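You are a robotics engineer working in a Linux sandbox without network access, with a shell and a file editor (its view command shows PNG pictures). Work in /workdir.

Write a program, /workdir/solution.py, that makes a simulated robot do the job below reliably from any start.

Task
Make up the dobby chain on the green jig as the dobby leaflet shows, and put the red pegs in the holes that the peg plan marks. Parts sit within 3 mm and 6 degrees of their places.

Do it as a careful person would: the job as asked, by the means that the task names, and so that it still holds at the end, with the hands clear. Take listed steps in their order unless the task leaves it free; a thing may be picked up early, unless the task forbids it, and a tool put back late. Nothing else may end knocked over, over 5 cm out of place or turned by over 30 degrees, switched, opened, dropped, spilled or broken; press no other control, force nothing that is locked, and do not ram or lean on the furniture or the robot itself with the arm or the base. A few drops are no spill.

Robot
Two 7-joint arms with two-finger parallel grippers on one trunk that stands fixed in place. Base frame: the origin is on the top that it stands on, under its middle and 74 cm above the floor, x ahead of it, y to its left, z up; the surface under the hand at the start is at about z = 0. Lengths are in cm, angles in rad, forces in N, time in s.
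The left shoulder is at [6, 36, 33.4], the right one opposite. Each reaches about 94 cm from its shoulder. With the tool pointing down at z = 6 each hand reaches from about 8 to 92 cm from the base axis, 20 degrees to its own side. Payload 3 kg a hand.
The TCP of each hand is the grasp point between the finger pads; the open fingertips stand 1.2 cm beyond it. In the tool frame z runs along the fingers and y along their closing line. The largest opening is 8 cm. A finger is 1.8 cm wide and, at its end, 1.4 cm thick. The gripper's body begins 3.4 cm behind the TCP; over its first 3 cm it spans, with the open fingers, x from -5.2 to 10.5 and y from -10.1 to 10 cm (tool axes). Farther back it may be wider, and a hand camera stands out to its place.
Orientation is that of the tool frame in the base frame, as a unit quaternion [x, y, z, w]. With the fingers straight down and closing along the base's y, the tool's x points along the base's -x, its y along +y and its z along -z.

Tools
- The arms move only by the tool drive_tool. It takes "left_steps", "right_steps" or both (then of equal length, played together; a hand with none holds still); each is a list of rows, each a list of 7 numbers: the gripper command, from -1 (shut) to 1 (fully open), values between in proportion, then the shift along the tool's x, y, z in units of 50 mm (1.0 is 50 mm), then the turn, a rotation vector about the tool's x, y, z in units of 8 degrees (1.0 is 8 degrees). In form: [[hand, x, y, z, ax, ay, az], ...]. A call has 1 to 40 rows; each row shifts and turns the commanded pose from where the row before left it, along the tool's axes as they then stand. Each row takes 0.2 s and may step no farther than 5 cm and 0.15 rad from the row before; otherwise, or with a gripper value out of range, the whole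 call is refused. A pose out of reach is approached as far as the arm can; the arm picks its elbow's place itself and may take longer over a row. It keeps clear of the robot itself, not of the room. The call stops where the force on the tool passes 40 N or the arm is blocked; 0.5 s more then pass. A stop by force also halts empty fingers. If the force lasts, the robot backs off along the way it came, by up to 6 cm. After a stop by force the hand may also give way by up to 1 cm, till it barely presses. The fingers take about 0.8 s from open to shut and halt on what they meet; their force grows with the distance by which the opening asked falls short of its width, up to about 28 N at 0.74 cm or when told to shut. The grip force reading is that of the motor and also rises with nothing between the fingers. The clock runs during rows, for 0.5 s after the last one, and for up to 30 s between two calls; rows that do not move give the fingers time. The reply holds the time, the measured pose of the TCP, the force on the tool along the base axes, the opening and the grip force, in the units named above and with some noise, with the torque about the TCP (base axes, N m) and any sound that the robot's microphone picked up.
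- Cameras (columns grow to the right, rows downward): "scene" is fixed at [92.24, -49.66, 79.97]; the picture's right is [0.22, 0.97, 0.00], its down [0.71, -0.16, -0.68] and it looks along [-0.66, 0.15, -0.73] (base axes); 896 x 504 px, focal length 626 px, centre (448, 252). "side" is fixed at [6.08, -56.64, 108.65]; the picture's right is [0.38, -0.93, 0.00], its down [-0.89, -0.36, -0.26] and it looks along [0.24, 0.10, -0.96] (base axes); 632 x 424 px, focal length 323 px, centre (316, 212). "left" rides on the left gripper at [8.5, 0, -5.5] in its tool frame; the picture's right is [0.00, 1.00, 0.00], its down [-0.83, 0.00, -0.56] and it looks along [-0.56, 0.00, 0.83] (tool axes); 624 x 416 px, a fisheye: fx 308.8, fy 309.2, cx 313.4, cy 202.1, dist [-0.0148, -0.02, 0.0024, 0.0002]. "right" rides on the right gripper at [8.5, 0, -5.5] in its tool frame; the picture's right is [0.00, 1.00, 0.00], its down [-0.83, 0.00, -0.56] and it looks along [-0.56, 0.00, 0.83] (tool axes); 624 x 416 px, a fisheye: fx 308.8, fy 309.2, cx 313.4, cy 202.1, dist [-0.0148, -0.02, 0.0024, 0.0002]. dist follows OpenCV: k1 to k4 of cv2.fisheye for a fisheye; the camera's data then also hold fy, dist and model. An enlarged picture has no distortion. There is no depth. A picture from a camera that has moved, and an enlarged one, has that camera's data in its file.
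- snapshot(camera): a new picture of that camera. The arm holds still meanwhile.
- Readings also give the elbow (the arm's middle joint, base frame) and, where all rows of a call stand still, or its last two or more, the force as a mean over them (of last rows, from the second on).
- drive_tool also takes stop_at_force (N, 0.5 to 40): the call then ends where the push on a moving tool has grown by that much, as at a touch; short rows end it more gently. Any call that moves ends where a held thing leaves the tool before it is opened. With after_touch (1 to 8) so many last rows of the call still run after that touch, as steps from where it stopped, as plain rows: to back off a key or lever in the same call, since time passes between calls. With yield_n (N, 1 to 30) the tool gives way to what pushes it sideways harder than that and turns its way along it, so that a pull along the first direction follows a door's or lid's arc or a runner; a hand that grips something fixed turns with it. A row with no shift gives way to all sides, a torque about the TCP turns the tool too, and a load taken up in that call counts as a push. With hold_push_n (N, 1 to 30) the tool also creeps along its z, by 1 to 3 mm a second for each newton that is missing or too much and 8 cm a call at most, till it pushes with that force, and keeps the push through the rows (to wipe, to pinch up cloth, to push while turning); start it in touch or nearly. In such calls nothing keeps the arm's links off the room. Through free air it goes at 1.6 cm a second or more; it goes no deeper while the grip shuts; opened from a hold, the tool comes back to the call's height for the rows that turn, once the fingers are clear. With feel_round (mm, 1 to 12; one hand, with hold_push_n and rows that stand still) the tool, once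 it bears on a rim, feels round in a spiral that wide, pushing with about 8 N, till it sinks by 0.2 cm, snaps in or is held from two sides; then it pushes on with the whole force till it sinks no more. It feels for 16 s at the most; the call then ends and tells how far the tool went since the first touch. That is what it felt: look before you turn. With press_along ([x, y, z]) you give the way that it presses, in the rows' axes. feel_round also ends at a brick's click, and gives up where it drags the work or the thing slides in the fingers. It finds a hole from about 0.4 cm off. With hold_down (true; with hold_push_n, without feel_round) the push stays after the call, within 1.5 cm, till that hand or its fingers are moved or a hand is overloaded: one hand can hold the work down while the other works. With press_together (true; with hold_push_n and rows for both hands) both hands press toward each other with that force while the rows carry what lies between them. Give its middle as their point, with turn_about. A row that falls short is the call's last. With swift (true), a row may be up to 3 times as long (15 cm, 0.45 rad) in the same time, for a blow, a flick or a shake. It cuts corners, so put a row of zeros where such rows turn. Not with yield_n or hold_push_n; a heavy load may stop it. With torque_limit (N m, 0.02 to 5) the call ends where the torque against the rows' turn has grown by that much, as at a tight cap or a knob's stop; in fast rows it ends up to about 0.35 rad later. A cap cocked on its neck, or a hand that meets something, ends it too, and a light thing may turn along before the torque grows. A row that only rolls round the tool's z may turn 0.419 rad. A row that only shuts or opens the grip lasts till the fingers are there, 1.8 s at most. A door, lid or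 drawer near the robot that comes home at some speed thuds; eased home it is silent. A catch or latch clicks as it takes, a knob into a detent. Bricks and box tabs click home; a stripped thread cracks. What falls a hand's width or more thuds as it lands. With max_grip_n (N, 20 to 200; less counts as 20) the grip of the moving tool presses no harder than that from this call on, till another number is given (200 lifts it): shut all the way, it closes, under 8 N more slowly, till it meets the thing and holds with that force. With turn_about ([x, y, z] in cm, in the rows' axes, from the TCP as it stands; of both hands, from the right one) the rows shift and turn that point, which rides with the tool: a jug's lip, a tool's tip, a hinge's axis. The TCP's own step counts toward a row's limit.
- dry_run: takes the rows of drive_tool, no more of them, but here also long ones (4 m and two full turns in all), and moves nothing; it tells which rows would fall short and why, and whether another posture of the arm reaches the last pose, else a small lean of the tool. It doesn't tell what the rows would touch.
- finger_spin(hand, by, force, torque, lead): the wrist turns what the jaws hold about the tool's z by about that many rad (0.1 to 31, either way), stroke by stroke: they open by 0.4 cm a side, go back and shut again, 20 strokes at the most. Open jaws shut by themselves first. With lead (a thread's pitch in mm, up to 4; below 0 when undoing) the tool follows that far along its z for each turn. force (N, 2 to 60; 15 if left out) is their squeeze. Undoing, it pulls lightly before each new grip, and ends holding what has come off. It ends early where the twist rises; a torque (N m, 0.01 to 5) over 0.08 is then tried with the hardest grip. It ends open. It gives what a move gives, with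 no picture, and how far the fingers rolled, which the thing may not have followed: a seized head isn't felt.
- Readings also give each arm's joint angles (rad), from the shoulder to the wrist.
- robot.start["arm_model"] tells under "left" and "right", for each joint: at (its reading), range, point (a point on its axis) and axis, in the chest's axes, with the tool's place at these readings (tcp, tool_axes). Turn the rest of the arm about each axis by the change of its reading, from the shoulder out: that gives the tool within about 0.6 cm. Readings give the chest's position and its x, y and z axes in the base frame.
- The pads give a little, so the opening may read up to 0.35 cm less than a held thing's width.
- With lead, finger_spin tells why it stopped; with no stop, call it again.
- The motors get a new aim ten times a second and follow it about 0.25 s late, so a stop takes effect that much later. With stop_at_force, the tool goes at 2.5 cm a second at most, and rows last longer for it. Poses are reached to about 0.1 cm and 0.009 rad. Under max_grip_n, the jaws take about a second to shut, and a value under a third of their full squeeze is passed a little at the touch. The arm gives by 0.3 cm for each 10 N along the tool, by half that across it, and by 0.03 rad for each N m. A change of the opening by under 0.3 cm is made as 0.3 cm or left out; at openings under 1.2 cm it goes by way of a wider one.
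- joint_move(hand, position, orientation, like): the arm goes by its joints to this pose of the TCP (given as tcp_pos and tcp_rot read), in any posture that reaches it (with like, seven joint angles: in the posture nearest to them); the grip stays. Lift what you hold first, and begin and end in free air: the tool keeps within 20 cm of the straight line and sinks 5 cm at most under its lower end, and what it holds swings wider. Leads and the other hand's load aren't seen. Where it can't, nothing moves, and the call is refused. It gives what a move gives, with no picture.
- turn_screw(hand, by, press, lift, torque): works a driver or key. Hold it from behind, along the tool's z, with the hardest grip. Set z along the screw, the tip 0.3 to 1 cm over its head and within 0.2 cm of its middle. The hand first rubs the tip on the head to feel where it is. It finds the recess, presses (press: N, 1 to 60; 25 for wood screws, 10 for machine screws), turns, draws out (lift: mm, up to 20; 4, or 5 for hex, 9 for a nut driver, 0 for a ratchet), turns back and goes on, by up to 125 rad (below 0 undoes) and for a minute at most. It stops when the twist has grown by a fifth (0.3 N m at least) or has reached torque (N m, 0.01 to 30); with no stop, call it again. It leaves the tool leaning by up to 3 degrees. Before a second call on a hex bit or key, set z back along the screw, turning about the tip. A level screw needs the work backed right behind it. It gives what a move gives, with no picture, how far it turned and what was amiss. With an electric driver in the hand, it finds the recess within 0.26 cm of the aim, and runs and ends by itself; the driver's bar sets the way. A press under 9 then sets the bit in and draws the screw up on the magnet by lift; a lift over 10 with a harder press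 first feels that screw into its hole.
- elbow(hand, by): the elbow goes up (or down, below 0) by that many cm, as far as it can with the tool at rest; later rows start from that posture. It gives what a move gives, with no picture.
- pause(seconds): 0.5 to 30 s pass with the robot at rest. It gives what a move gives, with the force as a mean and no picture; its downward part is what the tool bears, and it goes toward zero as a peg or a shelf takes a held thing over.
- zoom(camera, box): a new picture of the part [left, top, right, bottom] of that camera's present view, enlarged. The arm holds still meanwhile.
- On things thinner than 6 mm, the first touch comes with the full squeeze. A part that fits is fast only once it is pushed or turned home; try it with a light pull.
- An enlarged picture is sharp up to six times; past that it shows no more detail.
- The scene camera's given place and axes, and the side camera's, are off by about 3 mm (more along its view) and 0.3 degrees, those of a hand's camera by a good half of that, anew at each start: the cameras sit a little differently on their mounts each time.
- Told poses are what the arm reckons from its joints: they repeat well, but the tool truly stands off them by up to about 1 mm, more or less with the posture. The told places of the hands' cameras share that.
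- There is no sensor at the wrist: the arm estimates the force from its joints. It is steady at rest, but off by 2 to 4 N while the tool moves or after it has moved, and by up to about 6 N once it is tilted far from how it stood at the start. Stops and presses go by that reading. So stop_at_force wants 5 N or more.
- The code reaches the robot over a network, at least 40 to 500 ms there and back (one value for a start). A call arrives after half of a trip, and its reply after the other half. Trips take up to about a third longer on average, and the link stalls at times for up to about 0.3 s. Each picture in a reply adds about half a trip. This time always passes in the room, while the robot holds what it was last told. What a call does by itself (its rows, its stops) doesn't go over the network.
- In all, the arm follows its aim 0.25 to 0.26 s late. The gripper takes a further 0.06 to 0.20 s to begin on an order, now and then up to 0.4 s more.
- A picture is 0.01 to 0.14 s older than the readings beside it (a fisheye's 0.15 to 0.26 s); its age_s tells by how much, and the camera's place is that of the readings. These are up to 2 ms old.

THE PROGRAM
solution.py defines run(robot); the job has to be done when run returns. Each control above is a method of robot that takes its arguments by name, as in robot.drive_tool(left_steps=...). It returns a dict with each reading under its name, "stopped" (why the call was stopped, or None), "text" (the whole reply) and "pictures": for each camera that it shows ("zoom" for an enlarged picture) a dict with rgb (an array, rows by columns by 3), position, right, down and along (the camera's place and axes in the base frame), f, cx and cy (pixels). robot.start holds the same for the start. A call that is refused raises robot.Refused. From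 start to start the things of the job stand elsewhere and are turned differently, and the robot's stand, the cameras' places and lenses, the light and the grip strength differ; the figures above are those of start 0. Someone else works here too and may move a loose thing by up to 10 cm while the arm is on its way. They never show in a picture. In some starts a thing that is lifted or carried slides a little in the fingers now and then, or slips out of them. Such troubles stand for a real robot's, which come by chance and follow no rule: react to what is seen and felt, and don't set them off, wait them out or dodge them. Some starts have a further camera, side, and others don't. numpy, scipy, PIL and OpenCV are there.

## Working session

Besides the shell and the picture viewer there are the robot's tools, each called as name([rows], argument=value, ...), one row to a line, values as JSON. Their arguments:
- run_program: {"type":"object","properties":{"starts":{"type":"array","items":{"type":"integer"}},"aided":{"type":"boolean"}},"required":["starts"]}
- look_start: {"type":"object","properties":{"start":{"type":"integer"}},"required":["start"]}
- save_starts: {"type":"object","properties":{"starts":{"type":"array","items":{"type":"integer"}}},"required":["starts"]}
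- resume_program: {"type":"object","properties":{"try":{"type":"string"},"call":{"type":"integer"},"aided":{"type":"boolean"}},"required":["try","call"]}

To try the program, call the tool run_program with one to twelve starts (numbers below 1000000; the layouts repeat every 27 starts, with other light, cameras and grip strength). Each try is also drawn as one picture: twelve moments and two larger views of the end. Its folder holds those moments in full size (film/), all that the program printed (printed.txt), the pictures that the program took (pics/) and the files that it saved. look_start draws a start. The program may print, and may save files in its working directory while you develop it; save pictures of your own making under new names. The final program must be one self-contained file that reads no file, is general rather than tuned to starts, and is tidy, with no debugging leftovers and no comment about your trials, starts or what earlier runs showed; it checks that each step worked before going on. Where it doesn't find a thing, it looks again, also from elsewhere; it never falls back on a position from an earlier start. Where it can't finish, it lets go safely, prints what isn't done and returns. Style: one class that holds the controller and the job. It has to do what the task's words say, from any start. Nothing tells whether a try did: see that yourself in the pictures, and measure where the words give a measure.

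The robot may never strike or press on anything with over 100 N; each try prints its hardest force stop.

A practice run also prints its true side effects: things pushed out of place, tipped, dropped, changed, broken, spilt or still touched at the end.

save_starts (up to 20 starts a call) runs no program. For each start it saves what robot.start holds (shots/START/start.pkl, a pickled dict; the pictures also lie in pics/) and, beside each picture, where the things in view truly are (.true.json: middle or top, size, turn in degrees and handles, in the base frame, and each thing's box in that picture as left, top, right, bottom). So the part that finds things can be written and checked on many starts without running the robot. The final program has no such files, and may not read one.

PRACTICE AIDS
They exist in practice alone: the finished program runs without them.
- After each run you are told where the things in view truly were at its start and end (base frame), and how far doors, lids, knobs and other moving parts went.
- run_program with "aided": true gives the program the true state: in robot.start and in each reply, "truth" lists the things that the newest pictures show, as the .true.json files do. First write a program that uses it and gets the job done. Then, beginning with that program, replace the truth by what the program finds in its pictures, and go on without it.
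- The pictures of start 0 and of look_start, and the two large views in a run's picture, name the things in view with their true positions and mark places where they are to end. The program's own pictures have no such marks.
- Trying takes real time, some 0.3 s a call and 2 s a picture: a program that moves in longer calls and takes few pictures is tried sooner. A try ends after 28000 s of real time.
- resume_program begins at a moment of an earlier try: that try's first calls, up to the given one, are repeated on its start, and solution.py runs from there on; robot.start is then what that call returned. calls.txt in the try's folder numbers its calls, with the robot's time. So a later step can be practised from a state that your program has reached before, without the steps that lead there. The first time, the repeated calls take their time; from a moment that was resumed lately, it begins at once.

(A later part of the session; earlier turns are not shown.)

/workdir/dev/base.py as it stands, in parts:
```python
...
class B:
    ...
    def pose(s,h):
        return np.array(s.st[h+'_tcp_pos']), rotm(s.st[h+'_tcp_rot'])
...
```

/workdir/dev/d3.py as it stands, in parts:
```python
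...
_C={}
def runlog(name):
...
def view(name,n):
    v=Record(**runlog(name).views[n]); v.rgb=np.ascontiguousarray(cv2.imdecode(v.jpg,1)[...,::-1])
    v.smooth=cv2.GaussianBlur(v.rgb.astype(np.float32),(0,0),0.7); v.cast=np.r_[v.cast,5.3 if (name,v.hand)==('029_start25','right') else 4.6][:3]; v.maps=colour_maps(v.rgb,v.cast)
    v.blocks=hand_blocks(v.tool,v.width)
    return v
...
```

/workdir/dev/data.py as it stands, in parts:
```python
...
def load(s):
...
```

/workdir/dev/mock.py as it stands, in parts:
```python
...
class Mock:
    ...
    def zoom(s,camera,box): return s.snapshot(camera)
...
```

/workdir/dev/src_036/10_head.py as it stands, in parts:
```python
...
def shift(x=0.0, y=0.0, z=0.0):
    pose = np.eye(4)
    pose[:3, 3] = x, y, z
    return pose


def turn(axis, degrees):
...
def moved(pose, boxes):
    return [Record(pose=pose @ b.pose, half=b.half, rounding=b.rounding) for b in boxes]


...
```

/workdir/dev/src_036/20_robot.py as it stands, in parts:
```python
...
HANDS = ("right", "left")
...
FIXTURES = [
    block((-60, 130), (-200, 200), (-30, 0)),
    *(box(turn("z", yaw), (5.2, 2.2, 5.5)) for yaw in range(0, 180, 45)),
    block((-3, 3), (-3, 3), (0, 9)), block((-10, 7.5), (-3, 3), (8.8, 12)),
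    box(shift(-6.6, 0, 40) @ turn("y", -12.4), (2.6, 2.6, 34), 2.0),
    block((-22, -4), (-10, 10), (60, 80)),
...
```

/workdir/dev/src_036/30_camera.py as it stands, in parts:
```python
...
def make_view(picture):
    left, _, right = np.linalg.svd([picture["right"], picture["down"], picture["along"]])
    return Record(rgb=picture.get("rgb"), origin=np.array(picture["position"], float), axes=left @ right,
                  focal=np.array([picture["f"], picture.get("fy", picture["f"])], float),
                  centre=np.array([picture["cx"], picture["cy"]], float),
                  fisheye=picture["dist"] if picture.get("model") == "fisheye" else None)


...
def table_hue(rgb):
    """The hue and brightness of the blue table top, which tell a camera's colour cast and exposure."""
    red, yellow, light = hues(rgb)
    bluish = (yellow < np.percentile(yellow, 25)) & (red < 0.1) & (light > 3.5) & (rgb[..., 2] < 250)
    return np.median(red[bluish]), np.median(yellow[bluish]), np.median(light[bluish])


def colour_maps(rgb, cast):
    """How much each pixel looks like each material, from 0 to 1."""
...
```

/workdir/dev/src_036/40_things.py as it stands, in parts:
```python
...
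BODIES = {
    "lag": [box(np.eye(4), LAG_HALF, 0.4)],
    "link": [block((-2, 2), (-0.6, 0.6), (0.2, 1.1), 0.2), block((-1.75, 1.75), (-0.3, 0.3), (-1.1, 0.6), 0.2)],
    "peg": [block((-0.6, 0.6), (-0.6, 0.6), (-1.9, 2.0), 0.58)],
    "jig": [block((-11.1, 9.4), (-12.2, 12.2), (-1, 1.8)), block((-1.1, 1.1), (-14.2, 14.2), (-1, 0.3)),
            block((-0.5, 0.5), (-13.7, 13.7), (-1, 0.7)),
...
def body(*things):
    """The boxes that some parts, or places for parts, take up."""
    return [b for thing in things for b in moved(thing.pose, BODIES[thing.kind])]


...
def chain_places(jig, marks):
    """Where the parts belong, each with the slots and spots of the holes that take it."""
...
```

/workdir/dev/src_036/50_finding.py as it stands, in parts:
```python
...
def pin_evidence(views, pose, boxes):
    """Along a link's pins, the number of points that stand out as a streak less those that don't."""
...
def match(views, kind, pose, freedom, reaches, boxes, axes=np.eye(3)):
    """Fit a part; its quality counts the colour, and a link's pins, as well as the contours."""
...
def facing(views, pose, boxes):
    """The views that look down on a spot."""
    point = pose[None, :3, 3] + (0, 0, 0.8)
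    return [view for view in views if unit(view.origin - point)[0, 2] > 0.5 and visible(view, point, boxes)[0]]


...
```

View /workdir/dev/v.png

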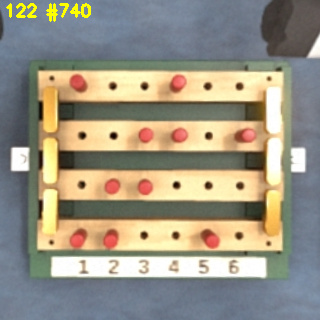

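run_program(starts=[124,125,126,127,128,129,130,131,132,133,134,135])

```text
start 124: the program ran to its end; ended at 1144 s after 733 calls; force stops 0; side effects: none; picture: runs/039_start124/film.png
truly, at the start (base frame, cm): dobby lag middle [23.4, -17.2, 0.9], turned 22.0 degrees; dobby lag middle [32.9, -7.4, 0.9], turned 3.0 degrees; dobby lag middle [30.6, -2.3, 0.9], turned -1.0 degrees; dobby lag middle [39.3, 3.0, 0.9], turned 6.0 degrees; brass link middle [13.2, -63.7, 1.1], turned -27.0 degrees; brass link middle [27.3, -71.9, 1.1], turned 86.0 degrees; brass link middle [31.7, -77.4, 1.1], turned 159.0 degrees; brass link middle [37.6, -81.5, 1.1], turned 41.0 degrees; brass link middle [48.6, -77.3, 1.1], turned -115.0 degrees; brass link middle [4.3, -60.0, 1.1], turned 104.0 degrees; dobby peg middle [12.6, -72.6, 1.8], turned -48.0 degrees; dobby peg middle [4.7, -53.7, 1.8], turned 26.0 degrees; dobby peg middle [37.7, -47.9, 1.8], turned -164.0 degrees; dobby peg middle [46.6, -37.8, 1.8], turned 51.0 degrees; dobby peg middle [49.0, -42.9, 1.8], turned -159.0 degrees; dobby peg middle [18.7, -49.0, 1.8], turned 93.0 degrees
truly, at the end (base frame, cm): dobby lag middle [31.3, -33.0, 2.7], turned 90.0 degrees; dobby lag middle [35.7, -33.1, 2.7], turned -90.0 degrees; dobby lag middle [26.9, -33.0, 2.7], turned -90.0 degrees; dobby lag middle [40.1, -33.0, 2.7], turned 90.0 degrees; brass link middle [33.5, -42.7, 3.4], turned 90.0 degrees; brass link middle [37.8, -23.3, 3.4], turned 92.0 degrees; brass link middle [33.4, -23.5, 3.4], turned -90.0 degrees; brass link middle [29.0, -23.4, 3.4], turned 88.0 degrees; brass link middle [29.0, -42.5, 3.4], turned -91.0 degrees; brass link middle [37.9, -42.6, 3.4], turned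 -89.0 degrees; dobby peg middle [35.6, -31.7, 4.0], turned 87.0 degrees; dobby peg middle [40.1, -34.4, 4.0], turned 131.0 degrees; dobby peg middle [40.0, -25.9, 4.0], turned -88.0 degrees; dobby peg middle [26.8, -28.7, 4.0], turned -24.0 degrees; dobby peg middle [26.8, -37.1, 4.0], turned 171.0 degrees; dobby peg middle [35.7, -34.4, 4.0], turned 152.0 degrees
The chain is made up and pegged.

start 125: the program ran to its end; ended at 1628 s after 902 calls; force stops 0; side effects: none; picture: runs/039_start125/film.png
truly, at the start (base frame, cm): dobby lag middle [28.2, 12.8, 0.9], turned 6.0 degrees; dobby lag middle [38.1, 20.0, 0.9], turned -174.0 degrees; dobby lag middle [38.3, 26.6, 0.9], turned 1.0 degrees; dobby lag middle [31.3, 35.7, 0.9], turned 0.0 degrees; brass link middle [12.0, -14.8, 1.1], turned -39.0 degrees; brass link middle [26.7, -45.3, 1.1], turned -152.0 degrees; brass link middle [38.4, -42.1, 0.6], turned -47.0 degrees; brass link middle [43.8, -46.2, 1.1], turned 179.0 degrees; brass link middle [41.1, -16.7, 1.1], turned -96.0 degrees; brass link middle [50.6, -48.1, 1.1], turned -72.0 degrees; dobby peg middle [45.0, 7.2, 1.8], turned -156.0 degrees; dobby peg middle [44.6, -4.6, 1.8], turned -170.0 degrees; dobby peg middle [13.2, -0.6, 1.8], turned -129.0 degrees; dobby peg middle [20.7, -1.5, 1.8], turned 42.0 degrees; dobby peg middle [43.7, -10.2, 1.8], turned 159.0 degrees; dobby peg middle [20.3, -18.9, 1.8], turned -177.0 degrees
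truly, at the end (base frame, cm): dobby lag middle [40.1, -3.0, 2.7], turned 90.0 degrees; dobby lag middle [35.7, -2.9, 2.7], turned -90.0 degrees; dobby lag middle [31.3, -3.0, 2.7], turned 90.0 degrees; dobby lag middle [26.9, -3.0, 2.7], turned 90.0 degrees; brass link middle [33.4, 6.6, 3.4], turned 89.0 degrees; brass link middle [37.9, -12.6, 3.4], turned -90.0 degrees; brass link middle [29.1, -12.6, 3.4], turned 88.0 degrees; brass link middle [33.5, -12.6, 3.4], turned -90.0 degrees; brass link middle [29.1, 6.6, 3.4], turned -91.0 degrees; brass link middle [37.8, 6.6, 3.4], turned -91.0 degrees; dobby peg middle [35.6, -4.4, 4.0], turned -141.0 degrees; dobby peg middle [31.2, 1.2, 4.0], turned -155.0 degrees; dobby peg middle [40.1, 3.9, 4.0], turned -9.0 degrees; dobby peg middle [26.8, 4.0, 4.0], turned 42.0 degrees; dobby peg middle [35.7, -10.0, 4.0], turned -171.0 degrees; dobby peg middle [26.9, -7.1, 4.0], turned -162.0 degrees
Setback: the left hand closed on 0.0 cm instead of a link.
Setback: a peg does not sit in its place.
The chain is made up and pegged.

start 126: the program ran to its end; ended at 1890 s after 986 calls; force stops 0; side effects: none; picture: runs/039_start126/film.png
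truly, at the start (base frame, cm): dobby lag middle [20.4, -6.0, 0.9], turned 175.0 degrees; dobby lag middle [34.7, 0.0, 0.9], turned 5.0 degrees; dobby lag middle [16.1, 6.2, 0.9], turned -2.0 degrees; dobby lag middle [42.5, 9.4, 0.9], turned 6.0 degrees; brass link middle [47.4, -54.7, 1.1], turned -132.0 degrees; brass link middle [45.5, -29.6, 1.1], turned -107.0 degrees; brass link middle [50.3, -66.8, 1.1], turned 95.0 degrees; brass link middle [20.8, -30.9, 1.1], turned 171.0 degrees; brass link middle [34.0, -68.5, 1.1], turned 14.0 degrees; brass link middle [4.1, -50.8, 1.1], turned 154.0 degrees; dobby peg middle [37.2, -36.4, 1.8], turned -34.0 degrees; dobby peg middle [17.3, -32.0, 0.6], turned 113.0 degrees; dobby peg middle [49.3, -35.2, 1.8], turned -119.0 degrees; dobby peg middle [21.1, -24.9, 1.8], turned 27.0 degrees; dobby peg middle [46.5, -21.1, 0.6], turned -94.0 degrees; dobby peg middle [24.6, -67.1, 1.8], turned -111.0 degrees
truly, at the end (base frame, cm): dobby lag middle [31.3, -23.0, 2.7], turned -90.0 degrees; dobby lag middle [35.7, -23.0, 2.7], turned -90.0 degrees; dobby lag middle [40.1, -23.0, 2.7], turned 90.0 degrees; dobby lag middle [26.9, -23.0, 2.7], turned -90.0 degrees; brass link middle [37.9, -13.4, 3.4], turned -89.0 degrees; brass link middle [29.1, -32.7, 3.4], turned 90.0 degrees; brass link middle [33.4, -32.6, 3.4], turned 89.0 degrees; brass link middle [29.1, -13.5, 3.4], turned -90.0 degrees; brass link middle [33.5, -13.4, 3.4], turned 89.0 degrees; brass link middle [37.9, -32.7, 3.4], turned -89.0 degrees; dobby peg middle [40.1, -24.4, 4.0], turned -3.0 degrees; dobby peg middle [26.9, -18.8, 4.0], turned -77.0 degrees; dobby peg middle [35.7, -30.1, 4.0], turned -60.0 degrees; dobby peg middle [35.7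, -21.6, 4.0], turned 57.0 degrees; dobby peg middle [26.9, -27.3, 4.0], turned 0.0 degrees; dobby peg middle [40.1, -16.1, 4.0], turned 36.0 degrees
Setback: a peg slipped out of the right hand.
The chain is made up and pegged.

start 127: the program ran to its end; ended at 1327 s after 869 calls; force stops 0; side effects: none; picture: runs/039_start127/film.png
truly, at the start (base frame, cm): dobby lag middle [26.5, 24.3, 0.9], turned 7.0 degrees; dobby lag middle [29.9, 32.0, 0.9], turned -1.0 degrees; dobby lag middle [34.2, 37.7, 0.9], turned 0.0 degrees; dobby lag middle [30.3, 45.1, 0.9], turned -173.0 degrees; brass link middle [15.3, 2.9, 1.1], turned -68.0 degrees; brass link middle [34.3, -7.7, 1.1], turned 96.0 degrees; brass link middle [43.8, -28.4, 1.1], turned 10.0 degrees; brass link middle [44.5, -34.1, 1.1], turned 62.0 degrees; brass link middle [12.9, -18.4, 1.1], turned -163.0 degrees; brass link middle [23.4, -34.7, 1.1], turned -21.0 degrees; dobby peg middle [17.4, -40.1, 1.8], turned -95.0 degrees; dobby peg middle [43.1, 3.4, 1.8], turned -69.0 degrees; dobby peg middle [7.8, -3.8, 1.8], turned -108.0 degrees; dobby peg middle [32.5, -36.1, 1.8], turned 43.0 degrees; dobby peg middle [10.2, -7.7, 1.8], turned 53.0 degrees; dobby peg middle [39.0, -2.0, 1.8], turned -180.0 degrees
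truly, at the end (base frame, cm): dobby lag middle [26.3, 7.1, 2.7], turned 90.0 degrees; dobby lag middle [35.1, 7.0, 2.7], turned 90.0 degrees; dobby lag middle [30.7, 7.0, 2.7], turned -90.0 degrees; dobby lag middle [21.9, 7.0, 2.7], turned 90.0 degrees; brass link middle [28.4, 16.6, 3.4], turned 90.0 degrees; brass link middle [24.0, 16.6, 3.4], turned 91.0 degrees; brass link middle [28.4, -2.5, 3.4], turned 90.0 degrees; brass link middle [24.0, -2.6, 3.4], turned 91.0 degrees; brass link middle [32.8, -2.5, 3.4], turned -90.0 degrees; brass link middle [32.9, 16.6, 3.4], turned -89.0 degrees; dobby peg middle [30.7, 0.1, 4.0], turned -20.0 degrees; dobby peg middle [21.8, 13.9, 4.0], turned -24.0 degrees; dobby peg middle [30.6, 5.7, 4.0], turned -47.0 degrees; dobby peg middle [26.2, 11.3, 4.0], turned 150.0 degrees; dobby peg middle [21.8, 2.8, 4.0], turned 98.0 degrees; dobby peg middle [26.2, 8.5, 4.0], turned -60.0 degrees
Setback: the right arm was stopped on its way.
The chain is made up and pegged.

start 128: the program ran to its end; ended at 1709 s after 997 calls; force stops 0; side effects: none; picture: runs/039_start128/film.png
truly, at the start (base frame, cm): dobby lag middle [18.5, 22.0, 0.9], turned 0.0 degrees; dobby lag middle [33.6, 28.8, 0.9], turned 9.0 degrees; dobby lag middle [30.0, 36.7, 0.9], turned -10.0 degrees; dobby lag middle [38.7, 45.7, 0.9], turned -1.0 degrees; brass link middle [33.8, -43.0, 1.1], turned -147.0 degrees; brass link middle [48.8, 5.8, 1.1], turned 106.0 degrees; brass link middle [19.0, -15.5, 1.1], turned 150.0 degrees; brass link middle [47.9, -16.5, 1.1], turned -150.0 degrees; brass link middle [37.0, -37.5, 1.1], turned 141.0 degrees; brass link middle [31.8, -35.3, 1.1], turned 9.0 degrees; dobby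 peg middle [18.1, -33.8, 0.6], turned -86.0 degrees; dobby peg middle [45.2, -7.0, 1.8], turned -77.0 degrees; dobby peg middle [47.1, -10.4, 1.8], turned 19.0 degrees; dobby peg middle [47.6, -23.9, 1.8], turned 45.0 degrees; dobby peg middle [18.2, -26.0, 1.8], turned -63.0 degrees; dobby peg middle [44.3, 7.8, 1.8], turned 91.0 degrees
truly, at the end (base frame, cm): dobby lag middle [35.7, 7.0, 2.7], turned 90.0 degrees; dobby lag middle [40.1, 7.0, 2.7], turned 90.0 degrees; dobby lag middle [26.9, 7.0, 2.7], turned 90.0 degrees; dobby lag middle [31.3, 7.0, 2.7], turned -90.0 degrees; brass link middle [37.9, -2.6, 3.4], turned -90.0 degrees; brass link middle [29.0, -2.6, 3.4], turned 90.0 degrees; brass link middle [37.8, 16.7, 3.4], turned -90.0 degrees; brass link middle [29.1, 16.7, 3.4], turned 90.0 degrees; brass link middle [33.5, 16.6, 3.4], turned 90.0 degrees; brass link middle [33.5, -2.5, 3.4], turned 89.0 degrees; dobby peg middle [40.1, 14.1, 4.0], turned 115.0 degrees; dobby peg middle [31.3, 8.5, 4.0], turned -92.0 degrees; dobby peg middle [35.6, 8.5, 4.0], turned 3.0 degrees; dobby peg middle [26.9, 11.2, 4.0], turned 90.0 degrees; dobby peg middle [35.7, 0.1, 4.0], turned -17.0 degrees; dobby peg middle [40.1, 5.7, 4.0], turned 76.0 degrees
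Setback: a link is no longer where it was seen.
Setback: a link is no longer where it was seen.
The chain is made up and pegged.

start 129: the program ran to its end; ended at 1503 s after 887 calls; force stops 0; side effects: none; picture: runs/039_start129/film.png
truly, at the start (base frame, cm): dobby lag middle [17.2, 22.4, 0.9], turned 1.0 degrees; dobby lag middle [40.0, 30.7, 0.9], turned 1.0 degrees; dobby lag middle [33.7, 37.3, 0.9], turned 6.0 degrees; dobby lag middle [30.3, 43.8, 0.9], turned 6.0 degrees; brass link middle [44.0, -35.4, 1.1], turned 9.0 degrees; brass link middle [28.6, -38.0, 1.1], turned -149.0 degrees; brass link middle [9.2, -7.9, 1.1], turned -56.0 degrees; brass link middle [28.4, -8.9, 1.1], turned 73.0 degrees; brass link middle [44.4, -7.1, 1.1], turned -66.0 degrees; brass link middle [40.8, -26.9, 2.0], turned -87.0 degrees; dobby peg middle [21.2, 15.5, 1.8], turned -41.0 degrees; dobby peg middle [49.6, 14.6, 1.8], turned 88.0 degrees; dobby peg middle [20.8, -32.0, 1.8], turned -118.0 degrees; dobby peg middle [24.0, -6.3, 1.8], turned -68.0 degrees; dobby peg middle [31.5, -33.1, 1.8], turned -1.0 degrees; dobby peg middle [47.8, -10.2, 1.8], turned 65.0 degrees
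truly, at the end (base frame, cm): dobby lag middle [31.3, 7.0, 2.7], turned 90.0 degrees; dobby lag middle [35.7, 7.0, 2.7], turned -90.0 degrees; dobby lag middle [40.1, 7.0, 2.7], turned 90.0 degrees; dobby lag middle [26.9, 6.9, 2.7], turned -90.0 degrees; brass link middle [33.5, -2.6, 3.4], turned 90.0 degrees; brass link middle [37.9, -2.6, 3.4], turned 90.0 degrees; brass link middle [29.0, -2.6, 3.4], turned 89.0 degrees; brass link middle [33.4, 16.6, 3.4], turned 90.0 degrees; brass link middle [29.0, 16.6, 3.4], turned 90.0 degrees; brass link middle [37.9, 16.5, 3.4], turned -90.0 degrees; dobby peg middle [26.8, 11.1, 4.0], turned 9.0 degrees; dobby peg middle [40.0, 5.5, 4.0], turned -71.0 degrees; dobby peg middle [26.8, 2.7, 4.0], turned 118.0 degrees; dobby peg middle [35.6, 0.0, 4.0], turned -29.0 degrees; dobby peg middle [26.8, 13.9, 4.0], turned 108.0 degrees; dobby peg middle [31.3, 8.4, 4.0], turned 59.0 degrees
Setback: a peg is no longer where it was seen.
The chain is made up and pegged.

start 130: the program ran to its end; ended at 1546 s after 891 calls; force stops 0; side effects: none; picture: runs/039_start130/film.png
truly, at the start (base frame, cm): dobby lag middle [14.2, 17.9, 0.9], turned 49.0 degrees; dobby lag middle [40.2, 29.4, 0.9], turned 10.0 degrees; dobby lag middle [27.4, 37.6, 0.9], turned 0.0 degrees; dobby lag middle [35.5, 44.3, 0.9], turned -2.0 degrees; brass link middle [9.7, -0.7, 1.1], turned -33.0 degrees; brass link middle [11.8, -10.8, 1.1], turned -31.0 degrees; brass link middle [45.1, -32.5, 1.1], turned 11.0 degrees; brass link middle [28.9, -37.9, 1.1], turned -129.0 degrees; brass link middle [16.8, -7.2, 1.1], turned -10.0 degrees; brass link middle [46.2, -22.5, 1.1], turned 138.0 degrees; dobby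 peg middle [27.9, -8.3, 1.8], turned -116.0 degrees; dobby peg middle [47.4, -0.2, 1.8], turned 135.0 degrees; dobby peg middle [50.3, -3.6, 1.8], turned 16.0 degrees; dobby peg middle [19.4, -31.5, 1.8], turned 131.0 degrees; dobby peg middle [25.0, -16.8, 2.6], turned 135.0 degrees; dobby peg middle [20.3, -10.1, 1.8], turned 118.0 degrees
truly, at the end (base frame, cm): dobby lag middle [35.7, 7.0, 2.7], turned 90.0 degrees; dobby lag middle [40.1, 7.0, 2.7], turned -90.0 degrees; dobby lag middle [26.9, 7.0, 2.7], turned -90.0 degrees; dobby lag middle [31.3, 7.0, 2.7], turned -90.0 degrees; brass link middle [37.9, -2.5, 3.4], turned -91.0 degrees; brass link middle [29.1, 16.6, 3.4], turned 90.0 degrees; brass link middle [33.5, -2.6, 3.4], turned 91.0 degrees; brass link middle [29.0, -2.6, 3.4], turned -90.0 degrees; brass link middle [33.5, 16.6, 3.4], turned 90.0 degrees; brass link middle [37.9, 16.6, 3.4], turned 89.0 degrees; dobby peg middle [35.6, 8.5, 4.0], turned -118.0 degrees; dobby peg middle [31.3, 11.2, 4.0], turned 169.0 degrees; dobby peg middle [26.9, 14.0, 4.0], turned 23.0 degrees; dobby peg middle [40.1, 14.1, 4.0], turned 150.0 degrees; dobby peg middle [31.3, 8.4, 4.0], turned -29.0 degrees; dobby peg middle [35.6, 0.1, 4.0], turned -123.0 degrees
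Setback: a peg is no longer where it was seen.
The chain is made up and pegged.

start 131: the program ran to its end; ended at 1514 s after 794 calls; force stops 0; side effects: none; picture: runs/039_start131/film.png
truly, at the start (base frame, cm): dobby lag middle [38.7, 20.6, 0.9], turned 6.0 degrees; dobby lag middle [33.4, 26.5, 0.9], turned 2.0 degrees; dobby lag middle [37.7, 32.6, 0.9], turned -4.0 degrees; dobby lag middle [32.8, 40.4, 0.9], turned 5.0 degrees; brass link middle [15.0, 0.9, 1.1], turned -162.0 degrees; brass link middle [14.5, -10.4, 1.1], turned -92.0 degrees; brass link middle [15.3, -25.5, 1.1], turned 161.0 degrees; brass link middle [33.0, -44.1, 1.1], turned -5.0 degrees; brass link middle [47.0, -30.3, 1.1], turned 112.0 degrees; brass link middle [47.8, -7.8, 1.1], turned 159.0 degrees; dobby peg middle [47.4, -13.5, 1.8], turned -70.0 degrees; dobby peg middle [43.3, -10.8, 1.8], turned 85.0 degrees; dobby peg middle [16.6, -7.0, 1.8], turned -13.0 degrees; dobby peg middle [37.6, -42.7, 1.8], turned -160.0 degrees; dobby peg middle [39.6, 16.8, 0.6], turned 178.0 degrees; dobby peg middle [45.1, -0.9, 1.8], turned 133.0 degrees
truly, at the end (base frame, cm): dobby lag middle [26.9, 2.0, 2.7], turned 90.0 degrees; dobby lag middle [35.7, 1.9, 2.7], turned 90.0 degrees; dobby lag middle [40.1, 2.0, 2.7], turned 90.0 degrees; dobby lag middle [31.3, 2.0, 2.7], turned -90.0 degrees; brass link middle [29.1, -7.6, 3.4], turned -88.0 degrees; brass link middle [37.8, 11.6, 3.4], turned -89.0 degrees; brass link middle [33.4, -7.6, 3.4], turned -92.0 degrees; brass link middle [33.5, 11.6, 3.4], turned 88.0 degrees; brass link middle [29.1, 11.6, 3.4], turned 92.0 degrees; brass link middle [37.8, -7.6, 3.4], turned 92.0 degrees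; dobby peg middle [35.6, 3.4, 4.0], turned -70.0 degrees; dobby peg middle [40.0, 0.7, 4.0], turned 70.0 degrees; dobby peg middle [31.2, 3.5, 4.0], turned 2.0 degrees; dobby peg middle [35.6, -5.1, 4.0], turned -100.0 degrees; dobby peg middle [40.0, 9.1, 4.0], turned 53.0 degrees; dobby peg middle [31.2, 6.3, 4.0], turned 133.0 degrees
The chain is made up and pegged.

start 132: the program ran to its end; ended at 1627 s after 970 calls; force stops 0; side effects: none; picture: runs/039_start132/film.png
truly, at the start (base frame, cm): dobby lag middle [20.6, 24.6, 0.9], turned -170.0 degrees; dobby lag middle [32.8, 31.6, 0.9], turned -5.0 degrees; dobby lag middle [31.7, 38.1, 0.9], turned 0.0 degrees; dobby lag middle [29.4, 43.8, 0.9], turned -6.0 degrees; brass link middle [47.7, -2.6, 1.1], turned -87.0 degrees; brass link middle [25.5, -38.1, 1.1], turned -177.0 degrees; brass link middle [16.4, -3.9, 1.1], turned 107.0 degrees; brass link middle [17.0, -12.3, 1.1], turned 32.0 degrees; brass link middle [37.6, -42.4, 1.1], turned 44.0 degrees; brass link middle [17.2, -20.4, 1.1], turned -154.0 degrees; dobby peg middle [21.1, 9.1, 1.8], turned -52.0 degrees; dobby peg middle [18.4, 16.2, 0.6], turned 95.0 degrees; dobby peg middle [32.6, -35.2, 1.8], turned 144.0 degrees; dobby peg middle [19.1, 12.9, 1.8], turned 105.0 degrees; dobby peg middle [47.0, 12.9, 1.8], turned 30.0 degrees; dobby peg middle [43.9, 4.4, 1.8], turned 47.0 degrees
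truly, at the end (base frame, cm): dobby lag middle [40.1, 7.0, 2.7], turned -90.0 degrees; dobby lag middle [31.3, 7.0, 2.7], turned -90.0 degrees; dobby lag middle [35.7, 6.9, 2.7], turned -90.0 degrees; dobby lag middle [26.9, 6.9, 2.7], turned -90.0 degrees; brass link middle [37.8, 16.6, 3.4], turned -91.0 degrees; brass link middle [29.1, -2.6, 3.4], turned -90.0 degrees; brass link middle [33.5, -2.6, 3.4], turned 90.0 degrees; brass link middle [33.4, 16.6, 3.4], turned 89.0 degrees; brass link middle [37.8, -2.7, 3.4], turned 90.0 degrees; brass link middle [29.0, 16.5, 3.4], turned -90.0 degrees; dobby peg middle [26.8, 13.9, 4.0], turned -52.0 degrees; dobby peg middle [40.1, 5.5, 4.0], turned 43.0 degrees; dobby peg middle [31.2, 11.1, 4.0], turned -156.0 degrees; dobby peg middle [35.6, -0.1, 4.0], turned 105.0 degrees; dobby peg middle [35.6, 8.3, 4.0], turned 45.0 degrees; dobby peg middle [40.0, 13.9, 4.0], turned 92.0 degrees
Setback: a link slipped out of the left hand.
Setback: the right hand closed on 0.0 cm instead of a link.
The chain is made up and pegged.

start 133: the program ran to its end; ended at 1347 s after 841 calls; force stops 0; side effects: none; picture: runs/039_start133/film.png
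truly, at the start (base frame, cm): dobby lag middle [32.8, 24.3, 0.9], turned -1.0 degrees; dobby lag middle [27.4, 29.7, 0.9], turned 1.0 degrees; dobby lag middle [35.6, 36.9, 0.9], turned 4.0 degrees; dobby lag middle [39.4, 44.7, 0.9], turned -9.0 degrees; brass link middle [19.2, 4.3, 1.1], turned 60.0 degrees; brass link middle [9.5, -0.9, 1.1], turned -146.0 degrees; brass link middle [17.9, -27.1, 1.1], turned -149.0 degrees; brass link middle [51.5, -31.0, 1.1], turned -79.0 degrees; brass link middle [42.2, -20.5, 0.6], turned -115.0 degrees; brass link middle [21.1, -36.5, 1.1], turned -58.0 degrees; dobby peg middle [36.5, -36.9, 1.8], turned -142.0 degrees; dobby peg middle [11.4, 3.6, 1.8], turned 170.0 degrees; dobby peg middle [44.8, 2.7, 1.8], turned -171.0 degrees; dobby peg middle [15.8, -5.1, 1.8], turned -22.0 degrees; dobby peg middle [14.7, 11.5, 1.8], turned -171.0 degrees; dobby peg middle [10.0, -7.8, 1.8], turned -115.0 degrees
truly, at the end (base frame, cm): dobby lag middle [35.7, 7.0, 2.7], turned 90.0 degrees; dobby lag middle [26.9, 7.0, 2.7], turned 90.0 degrees; dobby lag middle [31.3, 7.0, 2.7], turned -90.0 degrees; dobby lag middle [40.1, 7.0, 2.7], turned -90.0 degrees; brass link middle [37.9, 16.6, 3.4], turned 90.0 degrees; brass link middle [33.5, 16.5, 3.4], turned -90.0 degrees; brass link middle [29.0, -2.6, 3.4], turned -91.0 degrees; brass link middle [33.5, -2.7, 3.4], turned -90.0 degrees; brass link middle [29.1, 16.6, 3.4], turned 89.0 degrees; brass link middle [37.9, -2.6, 3.4], turned 90.0 degrees; dobby peg middle [26.9, 2.9, 4.0], turned -81.0 degrees; dobby peg middle [31.3, 8.3, 4.0], turned -25.0 degrees; dobby peg middle [35.6, 5.6, 4.0], turned -156.0 degrees; dobby peg middle [26.9, 14.1, 4.0], turned -5.0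 degrees; dobby peg middle [35.6, 8.4, 4.0], turned 174.0 degrees; dobby peg middle [26.9, 11.3, 4.0], turned -55.0 degrees
The chain is made up and pegged.

start 134: the program ran to its end; ended at 1702 s after 922 calls; force stops 0; side effects: none; picture: runs/039_start134/film.png
truly, at the start (base frame, cm): dobby lag middle [31.3, 25.0, 0.9], turned 3.0 degrees; dobby lag middle [36.0, 31.7, 0.9], turned 5.0 degrees; dobby lag middle [33.1, 38.3, 0.9], turned 0.0 degrees; dobby lag middle [35.4, 44.4, 0.9], turned -4.0 degrees; brass link middle [39.9, -7.7, 1.1], turned -57.0 degrees; brass link middle [45.3, -24.2, 1.1], turned -99.0 degrees; brass link middle [15.7, -11.5, 1.1], turned -150.0 degrees; brass link middle [47.5, -31.1, 1.1], turned 92.0 degrees; brass link middle [21.2, -33.8, 1.1], turned -172.0 degrees; brass link middle [55.6, -36.8, 1.1], turned 44.0 degrees; dobby peg middle [10.6, 2.7, 1.8], turned -179.0 degrees; dobby peg middle [42.7, -33.6, 1.8], turned 135.0 degrees; dobby peg middle [46.1, 12.1, 0.6], turned 86.0 degrees; dobby peg middle [50.0, -20.6, 1.8], turned 59.0 degrees; dobby peg middle [13.9, -3.1, 1.8], turned -11.0 degrees; dobby peg middle [21.5, -7.0, 1.8], turned -110.0 degrees
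truly, at the end (base frame, cm): dobby lag middle [26.9, 6.9, 2.7], turned 90.0 degrees; dobby lag middle [40.1, 7.0, 2.7], turned 90.0 degrees; dobby lag middle [35.7, 6.9, 2.7], turned 90.0 degrees; dobby lag middle [31.3, 7.0, 2.7], turned -90.0 degrees; brass link middle [33.5, -2.7, 3.4], turned -89.0 degrees; brass link middle [29.1, 16.5, 3.4], turned -90.0 degrees; brass link middle [37.9, 16.6, 3.4], turned -90.0 degrees; brass link middle [37.9, -2.6, 3.4], turned 90.0 degrees; brass link middle [29.2, -1.8, 4.2], turned -93.0 degrees; brass link middle [33.5, 16.6, 3.4], turned -89.0 degrees; dobby peg middle [31.2, 8.3, 4.0], turned 165.0 degrees; dobby peg middle [35.6, 8.3, 4.0], turned -165.0 degrees; dobby peg middle [35.7, -0.1, 4.0], turned 141.0 degrees; dobby peg middle [35.7, 5.5, 4.0], turned 104.0 degrees; dobby peg middle [40.0, 5.6, 4.0], turned -87.0 degrees; dobby peg middle [31.2, 11.1, 4.0], turned -110.0 degrees
Setback: a link does not sit in its place.
The chain is made up and pegged.

start 135: the program ran to its end; ended at 4736 s after 2481 calls; force stops 0; side effects: none; picture: runs/039_start135/film.png
truly, at the start (base frame, cm): dobby lag middle [30.5, -15.0, 0.9], turned 3.0 degrees; dobby lag middle [29.1, -8.2, 0.9], turned 3.0 degrees; dobby lag middle [37.7, -3.0, 0.9], turned 0.0 degrees; dobby lag middle [19.4, 4.1, 0.9], turned 10.0 degrees; brass link middle [19.9, -67.0, 1.1], turned -160.0 degrees; brass link middle [20.1, -42.8, 1.1], turned -33.0 degrees; brass link middle [46.6, -66.7, 1.1], turned 80.0 degrees; brass link middle [17.7, -51.8, 1.1], turned 53.0 degrees; brass link middle [14.9, -64.7, 1.1], turned -19.0 degrees; brass link middle [28.3, -77.2, 1.1], turned 118.0 degrees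; dobby peg middle [26.5, -48.4, 1.8], turned -122.0 degrees; dobby peg middle [18.4, -32.4, 0.6], turned 94.0 degrees; dobby peg middle [43.8, -45.4, 1.8], turned 15.0 degrees; dobby peg middle [48.0, -42.0, 1.8], turned 132.0 degrees; dobby peg middle [48.1, -76.0, 1.8], turned -118.0 degrees; dobby peg middle [26.9, -82.0, 1.8], turned 27.0 degrees
truly, at the end (base frame, cm): dobby lag middle [35.7, -33.0, 2.7], turned -90.0 degrees; dobby lag middle [31.3, -33.0, 2.7], turned -90.0 degrees; dobby lag middle [40.1, -33.0, 2.7], turned -90.0 degrees; dobby lag middle [26.9, -33.1, 2.7], turned 90.0 degrees; brass link middle [29.1, -42.6, 3.4], turned -89.0 degrees; brass link middle [33.5, -23.3, 3.4], turned 90.0 degrees; brass link middle [33.5, -42.5, 3.4], turned 90.0 degrees; brass link middle [37.9, -42.6, 3.4], turned 90.0 degrees; brass link middle [37.9, -23.3, 3.4], turned 90.0 degrees; brass link middle [29.1, -23.4, 3.4], turned 91.0 degrees; dobby peg middle [31.3, -28.8, 4.0], turned -62.0 degrees; dobby peg middle [40.1, -25.9, 4.0], turned 179.0 degrees; dobby peg middle [40.0, -34.4, 4.0], turned 30.0 degrees; dobby peg middle [26.9, -28.8, 4.0], turned -176.0 degrees; dobby peg middle [35.6, -34.4, 4.0], turned -28.0 degrees; dobby peg middle [26.8, -26.0, 4.0], turned 80.0 degrees
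Setback: the left hand closed on 0.0 cm instead of a peg.
Setback: the left hand closed on 0.0 cm instead of a peg.
Setback: a lag is not to be seen in its slot.
Setback: a lag is not to be seen in its slot.
Setback: a lag is not to be seen in its slot.
Setback: a lag is not to be seen in its slot.
Setback: a lag is not to be seen in its slot.
Setback: a lag is not to be seen in its slot.
Setback: a lag is not to be seen in its slot.
Setback: a lag is not to be seen in its slot.
Setback: a lag is not to be seen in its slot.
Setback: a lag is not to be seen in its slot.
Setback: a peg does not sit in its place.
Setback: a peg is no longer where it was seen.
Setback: a peg does not sit in its place.
Setback: the right hand was stopped on its way.
Setback: the right hand was stopped on its way.
The chain is made up and pegged.
```

```bash
cd /workdir; python3 dev/ends.py 039
```

```text
(no output)
```

View /workdir/dev/v.png

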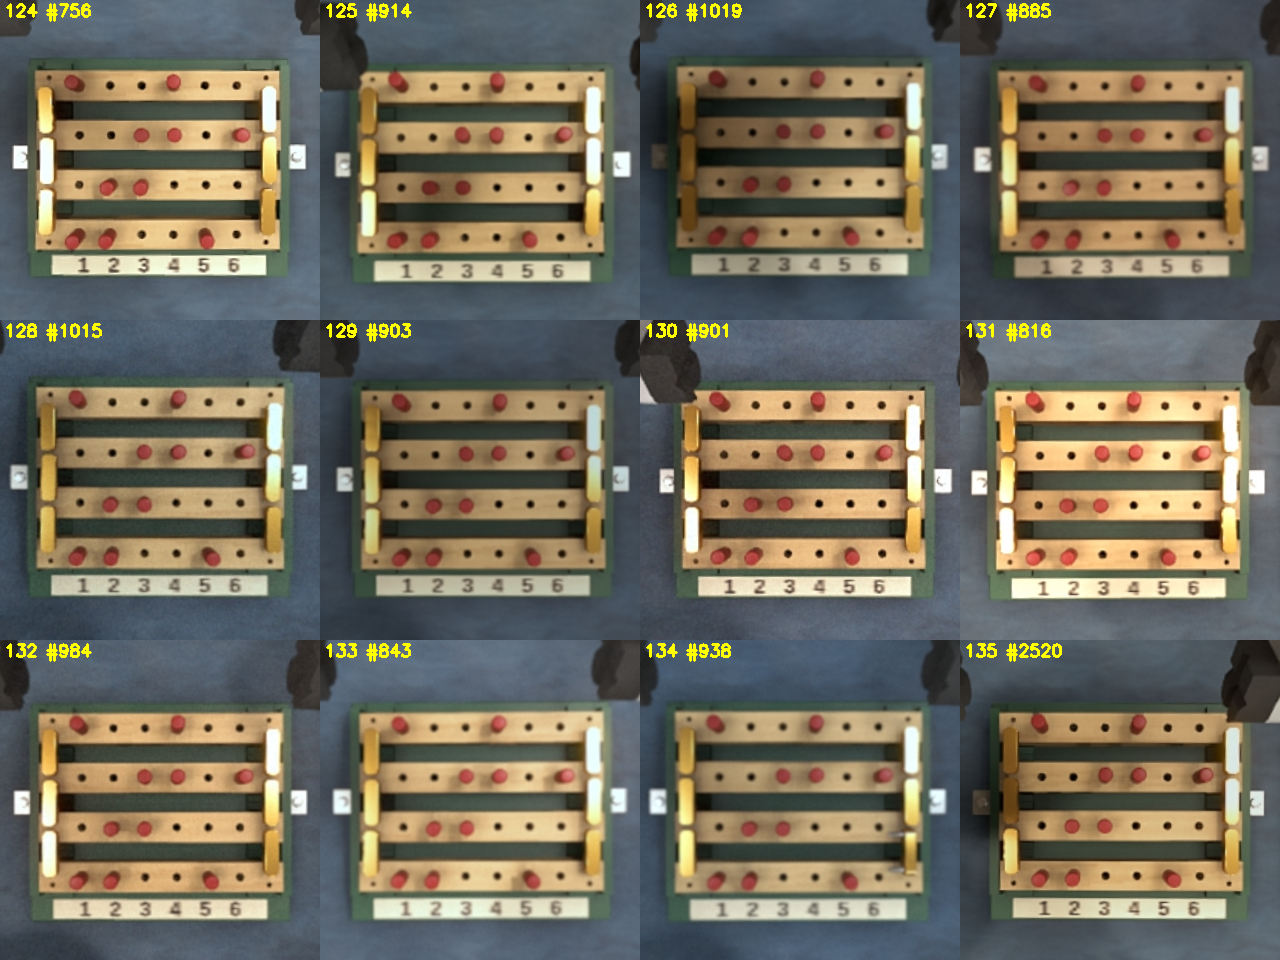

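```bash
cd /workdir && cat > dev/aim.py <<'EOF'
# aim.py RUN x y z radius: the pictures of a plain try whose middle shows a point
import sys,glob,json,os,numpy as np
d='/workdir/runs/'+sys.argv[1]; P=np.array(list(map(float,sys.argv[2:5]))); r=float(sys.argv[5])
out=[]
for f in sorted(glob.glob(d+'/pics/*zoom.json'),key=lambda f:int(os.path.basename(f).split('_')[0])):
    j=json.load(open(f)); o=np.array(j['position']); a=np.array(j['along']); w=P-o
    if np.linalg.norm(w-a*(w@a))<r: out.append(f"{os.path.basename(f).split('_')[0]}({w@a:.0f})")
print(' '.join(out))
EOF
python3 dev/aim.py 039_start134 29.1 -2.6 4 4; cat runs/039_start134/pics/$(ls runs/039_start134/pics | grep zoom.json | head -1); cat dev/data.py | head -30
```

```text
446(14) 450(12) 460(15) 537(13) 541(10) 550(13)
{"position": [33.31, 7.06, 31.82], "right": [0.0005, 1.0, -0.0033], "down": [1.0, -0.0005, 0.0019], "along": [0.0019, -0.0033, -1.0], "f": 506.2, "cx": 309.0, "cy": 313.3, "age_s": 0.243}import sys,pickle,time,glob,os
exec(''.join(open(f).read() for f in sorted(glob.glob('/workdir/src/[1-5]*.py'))))
np.set_printoptions(precision=2,suppress=True,linewidth=170)
def load(s):
    f=sorted(glob.glob(f'/workdir/runs/01[3-5]_start{s}/log.pkl'))[-1]
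    L=pickle.load(open(f,'rb')); V=[]; truth={}
    for l in L:
        p=dict(l['pic']); p['rgb']=cv2.imdecode(p['rgb'],1); v=make_view(p); v.tag=l['tag']; v.hand=l['hand']; r=l['reading']; v.reading=r
        v.tool=shift(*r[v.hand+'_tcp_pos']); v.tool[:3,:3]=Rotation.from_quat(r[v.hand+'_tcp_rot']).as_matrix()
        V.append(v)
        for t in r.get('truth',[]): truth[(t['name'],tuple(t['centre']))]=t
    return V,list(truth.values())
STARTS=sorted({int(f.split('start')[1].split('/')[0]) for f in glob.glob('/workdir/runs/01[3-5]_start*/log.pkl')})
def save(name,ims,cols,sc=1):
    h=max(x.shape[0] for x in ims); w=max(x.shape[1] for x in ims); rows=-(-len(ims)//cols)
    M=np.zeros((rows*h,cols*w,3),np.uint8)
    for i,x in enumerate(ims):
        if x.ndim==2: x=np.dstack([x]*3)
        M[i//cols*h:i//cols*h+x.shape[0],i%cols*w:i%cols*w+x.shape[1]]=x
    if sc!=1: M=cv2.resize(M,None,fx=sc,fy=sc,interpolation=cv2.INTER_AREA if sc<1 else cv2.INTER_CUBIC)
    cv2.imwrite(name,M[...,::-1])
```

```bash
cd /workdir && python3 dev/aim.py 039_start134 29.1 -2.6 4 7; python3 dev/aim.py 039_start134 33.5 7 4 13; cat > dev/pics.py <<'EOF'
# pics.py RUN n n ... : montage of a plain try's pictures
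import sys,glob,cv2,numpy as np
d='/workdir/runs/'+sys.argv[1]; T=[]
for n in sys.argv[2:]:
    f=glob.glob(f'{d}/pics/{int(n):03d}_*.png')[0]; im=cv2.imread(f); s=400/max(im.shape[:2]); im=cv2.resize(im,None,fx=s,fy=s,interpolation=cv2.INTER_AREA)
    t=np.zeros((400,400,3),np.uint8); t[:im.shape[0],:im.shape[1]]=im[:400,:400]; cv2.putText(t,n,(4,18),0,0.6,(0,255,255),2); T.append(t)
T+=[0*T[0]]*(-len(T)%3)
cv2.imwrite('/workdir/dev/v.png',np.vstack([np.hstack(T[i:i+3]) for i in range(0,len(T),3)]))
EOF
python3 dev/pics.py 039_start134 446 450 460
```

```text
446(14) 450(12) 460(15) 513(7) 537(13) 541(10) 550(13) 681(16) 685(12) 693(16) 767(6) 922(12) 926(9) 935(12)
042(28) 200(15) 340(10) 345(7) 355(10) 358(21) 361(25) 364(20) 413(22) 416(25) 419(21) 446(7) 450(5) 460(7) 476(13) 480(9) 489(13) 509(13) 513(9) 521(13) 537(16) 541(12) 550(16) 553(7) 561(7) 576(33) 580(15) 584(12) 593(15) 625(17) 630(14) 638(17) 653(17) 657(13) 666(17) 681(19) 685(15) 693(19) 708(16) 712(12) 720(16) 735(14) 739(11) 748(14) 763(16) 767(12) 775(16) 790(14) 794(10) 802(14) 817(16) 821(12) 829(16) 845(14) 849(11) 857(14) 878(15) 883(11) 891(15) 894(8) 902(8) 905(29) 922(18) 926(15) 935(18)
```

View /workdir/dev/v.png

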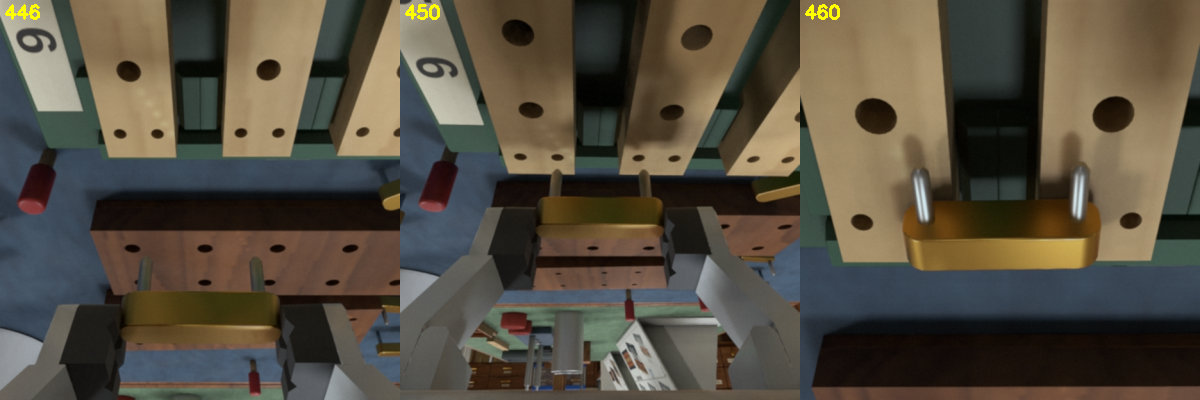

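```bash
cd /workdir && cat > dev/plain.py <<'EOF'
exec(open('/workdir/dev/d3.py').read())
import json
def pview(run,n,cast=None):
    f=glob.glob(f'/workdir/runs/{run}/pics/{n:03d}_*.json')[0]; d=json.load(open(f)); d['rgb']=np.ascontiguousarray(cv2.imread(f[:-4]+'png')[...,::-1]); v=make_view(d)
    if cast is None: return v
    v.smooth=cv2.GaussianBlur(v.rgb.astype(np.float32),(0,0),0.7); v.maps=colour_maps(v.rgb,cast); v.blocks=(); v.balls=(); v.n=n
    return v
def snaps(run,hand): return sorted(int(os.path.basename(f).split('_')[0]) for f in glob.glob(f'/workdir/runs/{run}/pics/*_{hand}.json'))
def pcast(run,hand): return np.median([table_hue(pview(run,n).rgb) for n in [m for m in snaps(run,hand) if m][:3]],0)
EOF
cat > dev/r1.py <<'EOF'
exec(open('/workdir/dev/plain.py').read())
ROLL=[shift(z=0.65)@turn('x',a)@shift(z=-0.65) for a in (0,90,180,270)]
run='039_start134'; jig=shift(33.5,7); marks=np.zeros((4,6),bool); places=chain_places(jig,marks)
boxes=FIXTURES[1:]+moved(jig,BODIES['jig'])+body(*places[:4])
casts={h:pcast(run,h) for h in HANDS}; print(casts)
P=shift(29.1,-2.6,3.4)
for h in HANDS:
    v=pview(run,460,casts[h]); f=match([v],'link',P,(0.15,0.15,0.15,0,0,1),(0.6,0.25,0.12),boxes)
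    print(h,f'{f.quality:.2f}',f.pose[:3,3],[round(pin_evidence([v],f.pose@r,boxes),1) for r in ROLL])
V=[pview(run,n,casts[h]) for h in HANDS for n in snaps(run,h) if n>936]
for p in places[4:]:
    W=facing(V,p.pose,boxes); f=match(W,'link',p.pose,(0.5,0.5,0.15,0,0,8),(0.7,0.3),boxes)
    print(len(W),f'{f.quality:.2f}',f.pose[:3,3],[round(pin_evidence(W,f.pose@r,boxes),1) for r in ROLL])
rows=[]
for name in sorted(os.path.basename(d) for d in glob.glob('/workdir/runs/03[56]_start*')):
    L=runlog(name)
    for f in L.fits:
        if f.name!='link' or f.views[0]<0: continue
        kindof={0.15:'check',0.4:'pick',0.2:'held',0.5:'inspect'}[round(float(f.freedom[0]),2)]
        if kindof=='pick' and f.freedom[1]==0.1: continue
        if kindof=='inspect' and f.freedom[3]: continue
        tr=[t for t in L.views[f.views[0]]['truth'] if t['name']=='brass link' and np.linalg.norm(np.array(t['centre'])-f.result[:3,3])<0.35]
        if not tr: continue
        tilt=np.degrees(np.arccos(np.clip(f.result[2,2],-1,1)))
        if abs(tilt-tr[0].get('tilt',0))>15: continue
        W=[view(name,n) for n in f.views]
        e=[pin_evidence(W,f.result@r,f.boxes) for r in ROLL]
        rows.append((kindof,e[0]-e[2],e[0]-max(e[1:]),name,f.n,np.round(e,1)))
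    _C.clear()
for k in ('check','pick','held','inspect'):
    R=[r for r in rows if r[0]==k]
    print(k,len(R),'old',np.percentile([r[1] for r in R],(0,1,5,25,50,90)),'new',np.percentile([r[2] for r in R],(0,1,5,25,50,90)))
    for r in sorted(R,key=lambda r:r[2])[:5]: print('    ',r[3:])
EOF
time python3 dev/r1.py
```

```text
{'right': array([-0.21, -0.19,  4.49], dtype=float32), 'left': array([-0.2 , -0.18,  4.47], dtype=float32)}
right 0.35 [29.16 -2.49  3.52] [0.0, np.float32(11.2), np.float32(-10.2), np.float32(-6.0)]
left 0.35 [29.16 -2.49  3.52] [0.0, np.float32(11.2), np.float32(-10.3), np.float32(-6.0)]
8 0.39 [29.06 16.56  3.82] [0.0, np.float32(-88.0), np.float32(-91.0), np.float32(-81.7)]
8 0.35 [33.46 16.62  3.8 ] [0.0, np.float32(-88.0), np.float32(-91.8), np.float32(-81.8)]
8 0.25 [37.8  16.57  3.79] [0.0, np.float32(-88.0), np.float32(-90.6), np.float32(-81.4)]
9 0.33 [29.23 -2.46  3.98] [np.float32(-8.0), np.float32(-49.9), np.float32(-94.6), np.float32(-83.8)]
9 0.35 [33.32 -2.54  3.7 ] [0.0, np.float32(-92.5), np.float32(-96.9), np.float32(-84.7)]
9 0.40 [37.75 -2.48  3.69] [0.0, np.float32(-95.3), np.float32(-93.8), np.float32(-85.3)]
check 142 old [ 5.54  5.91  6.    8.    9.74 12.  ] new [ 4.43  4.93  5.74  7.15  8.   11.75]
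     ('035_start2030', 528, array([ 0. , -4.4, -7.2, -8.6]))
     ('036_start2046', 298, array([ 0. , -4.7, -6.6, -9.4]))
     ('035_start2034', 387, array([ 0. , -5.3, -9.5, -7.5]))
     ('036_start2042', 426, array([  0. , -10.1,  -7.5,  -5.4]))
     ('035_start2039', 524, array([ 0. , -7.5, -5.5, -8. ]))
pick 176 old [ 4.8   6.15  6.76  9.72 10.09 20.  ] new [ 2.13  3.88  6.46  9.43 10.   12.  ]
     ('036_start2050', 638, array([  8. ,   5.9, -11.2,  -4. ], dtype=float32))
     ('035_start2034', 607, array([  3.5, -10.8, -12. ,   0. ]))
     ('036_start2046', 273, array([ -4. ,  -8. ,  -8.8, -10.7], dtype=float32))
     ('035_start2031', 371, array([  0. ,  -5. ,  -9.7, -12. ]))
     ('035_start2033', 273, array([  0. ,  -5. ,  -9.1, -12. ]))
held 503 old [-5.61 -2.09  2.35  8.31 10.84 14.45] new [-11.64  -6.35  -3.19   1.13   3.86   8.4 ]
     ('036_start2049', 462, array([ -6. ,  -4.9, -11.9,   5.6], dtype=float32))
     ('035_start2034', 351, array([-9.8,  1.6, -8. , -6.3], dtype=float32))
     ('035_start2026', 453, array([-8.1,  0. , -6.6, -4.3]))
     ('035_start2034', 518, array([-7.5, -0.8, -4. , -6.7], dtype=float32))
     ('036_start2040', 674, array([-3.4,  3.1,  0.8, -5. ], dtype=float32))
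inspect 32 old [29.5  29.5  29.54 31.55 71.17 72.  ] new [29.5  29.5  29.54 31.55 35.41 36.  ]
     ('035_start2034', 463, array([ 29.5, -33.5,   0. , -36. ]))
     ('035_start2034', 463, array([ 29.5, -33.5,   0. , -36. ]))
     ('035_start2029', 504, array([ 29.6, -34. ,   0. , -34. ]))
     ('036_start2052', 581, array([ 29.6, -33.1,   0. , -34. ]))
     ('035_start2034', 502, array([ 30.2, -32.7,   0. , -36. ]))
real	0m50.526s
user	0m49.129s
sys	0m1.321s
```

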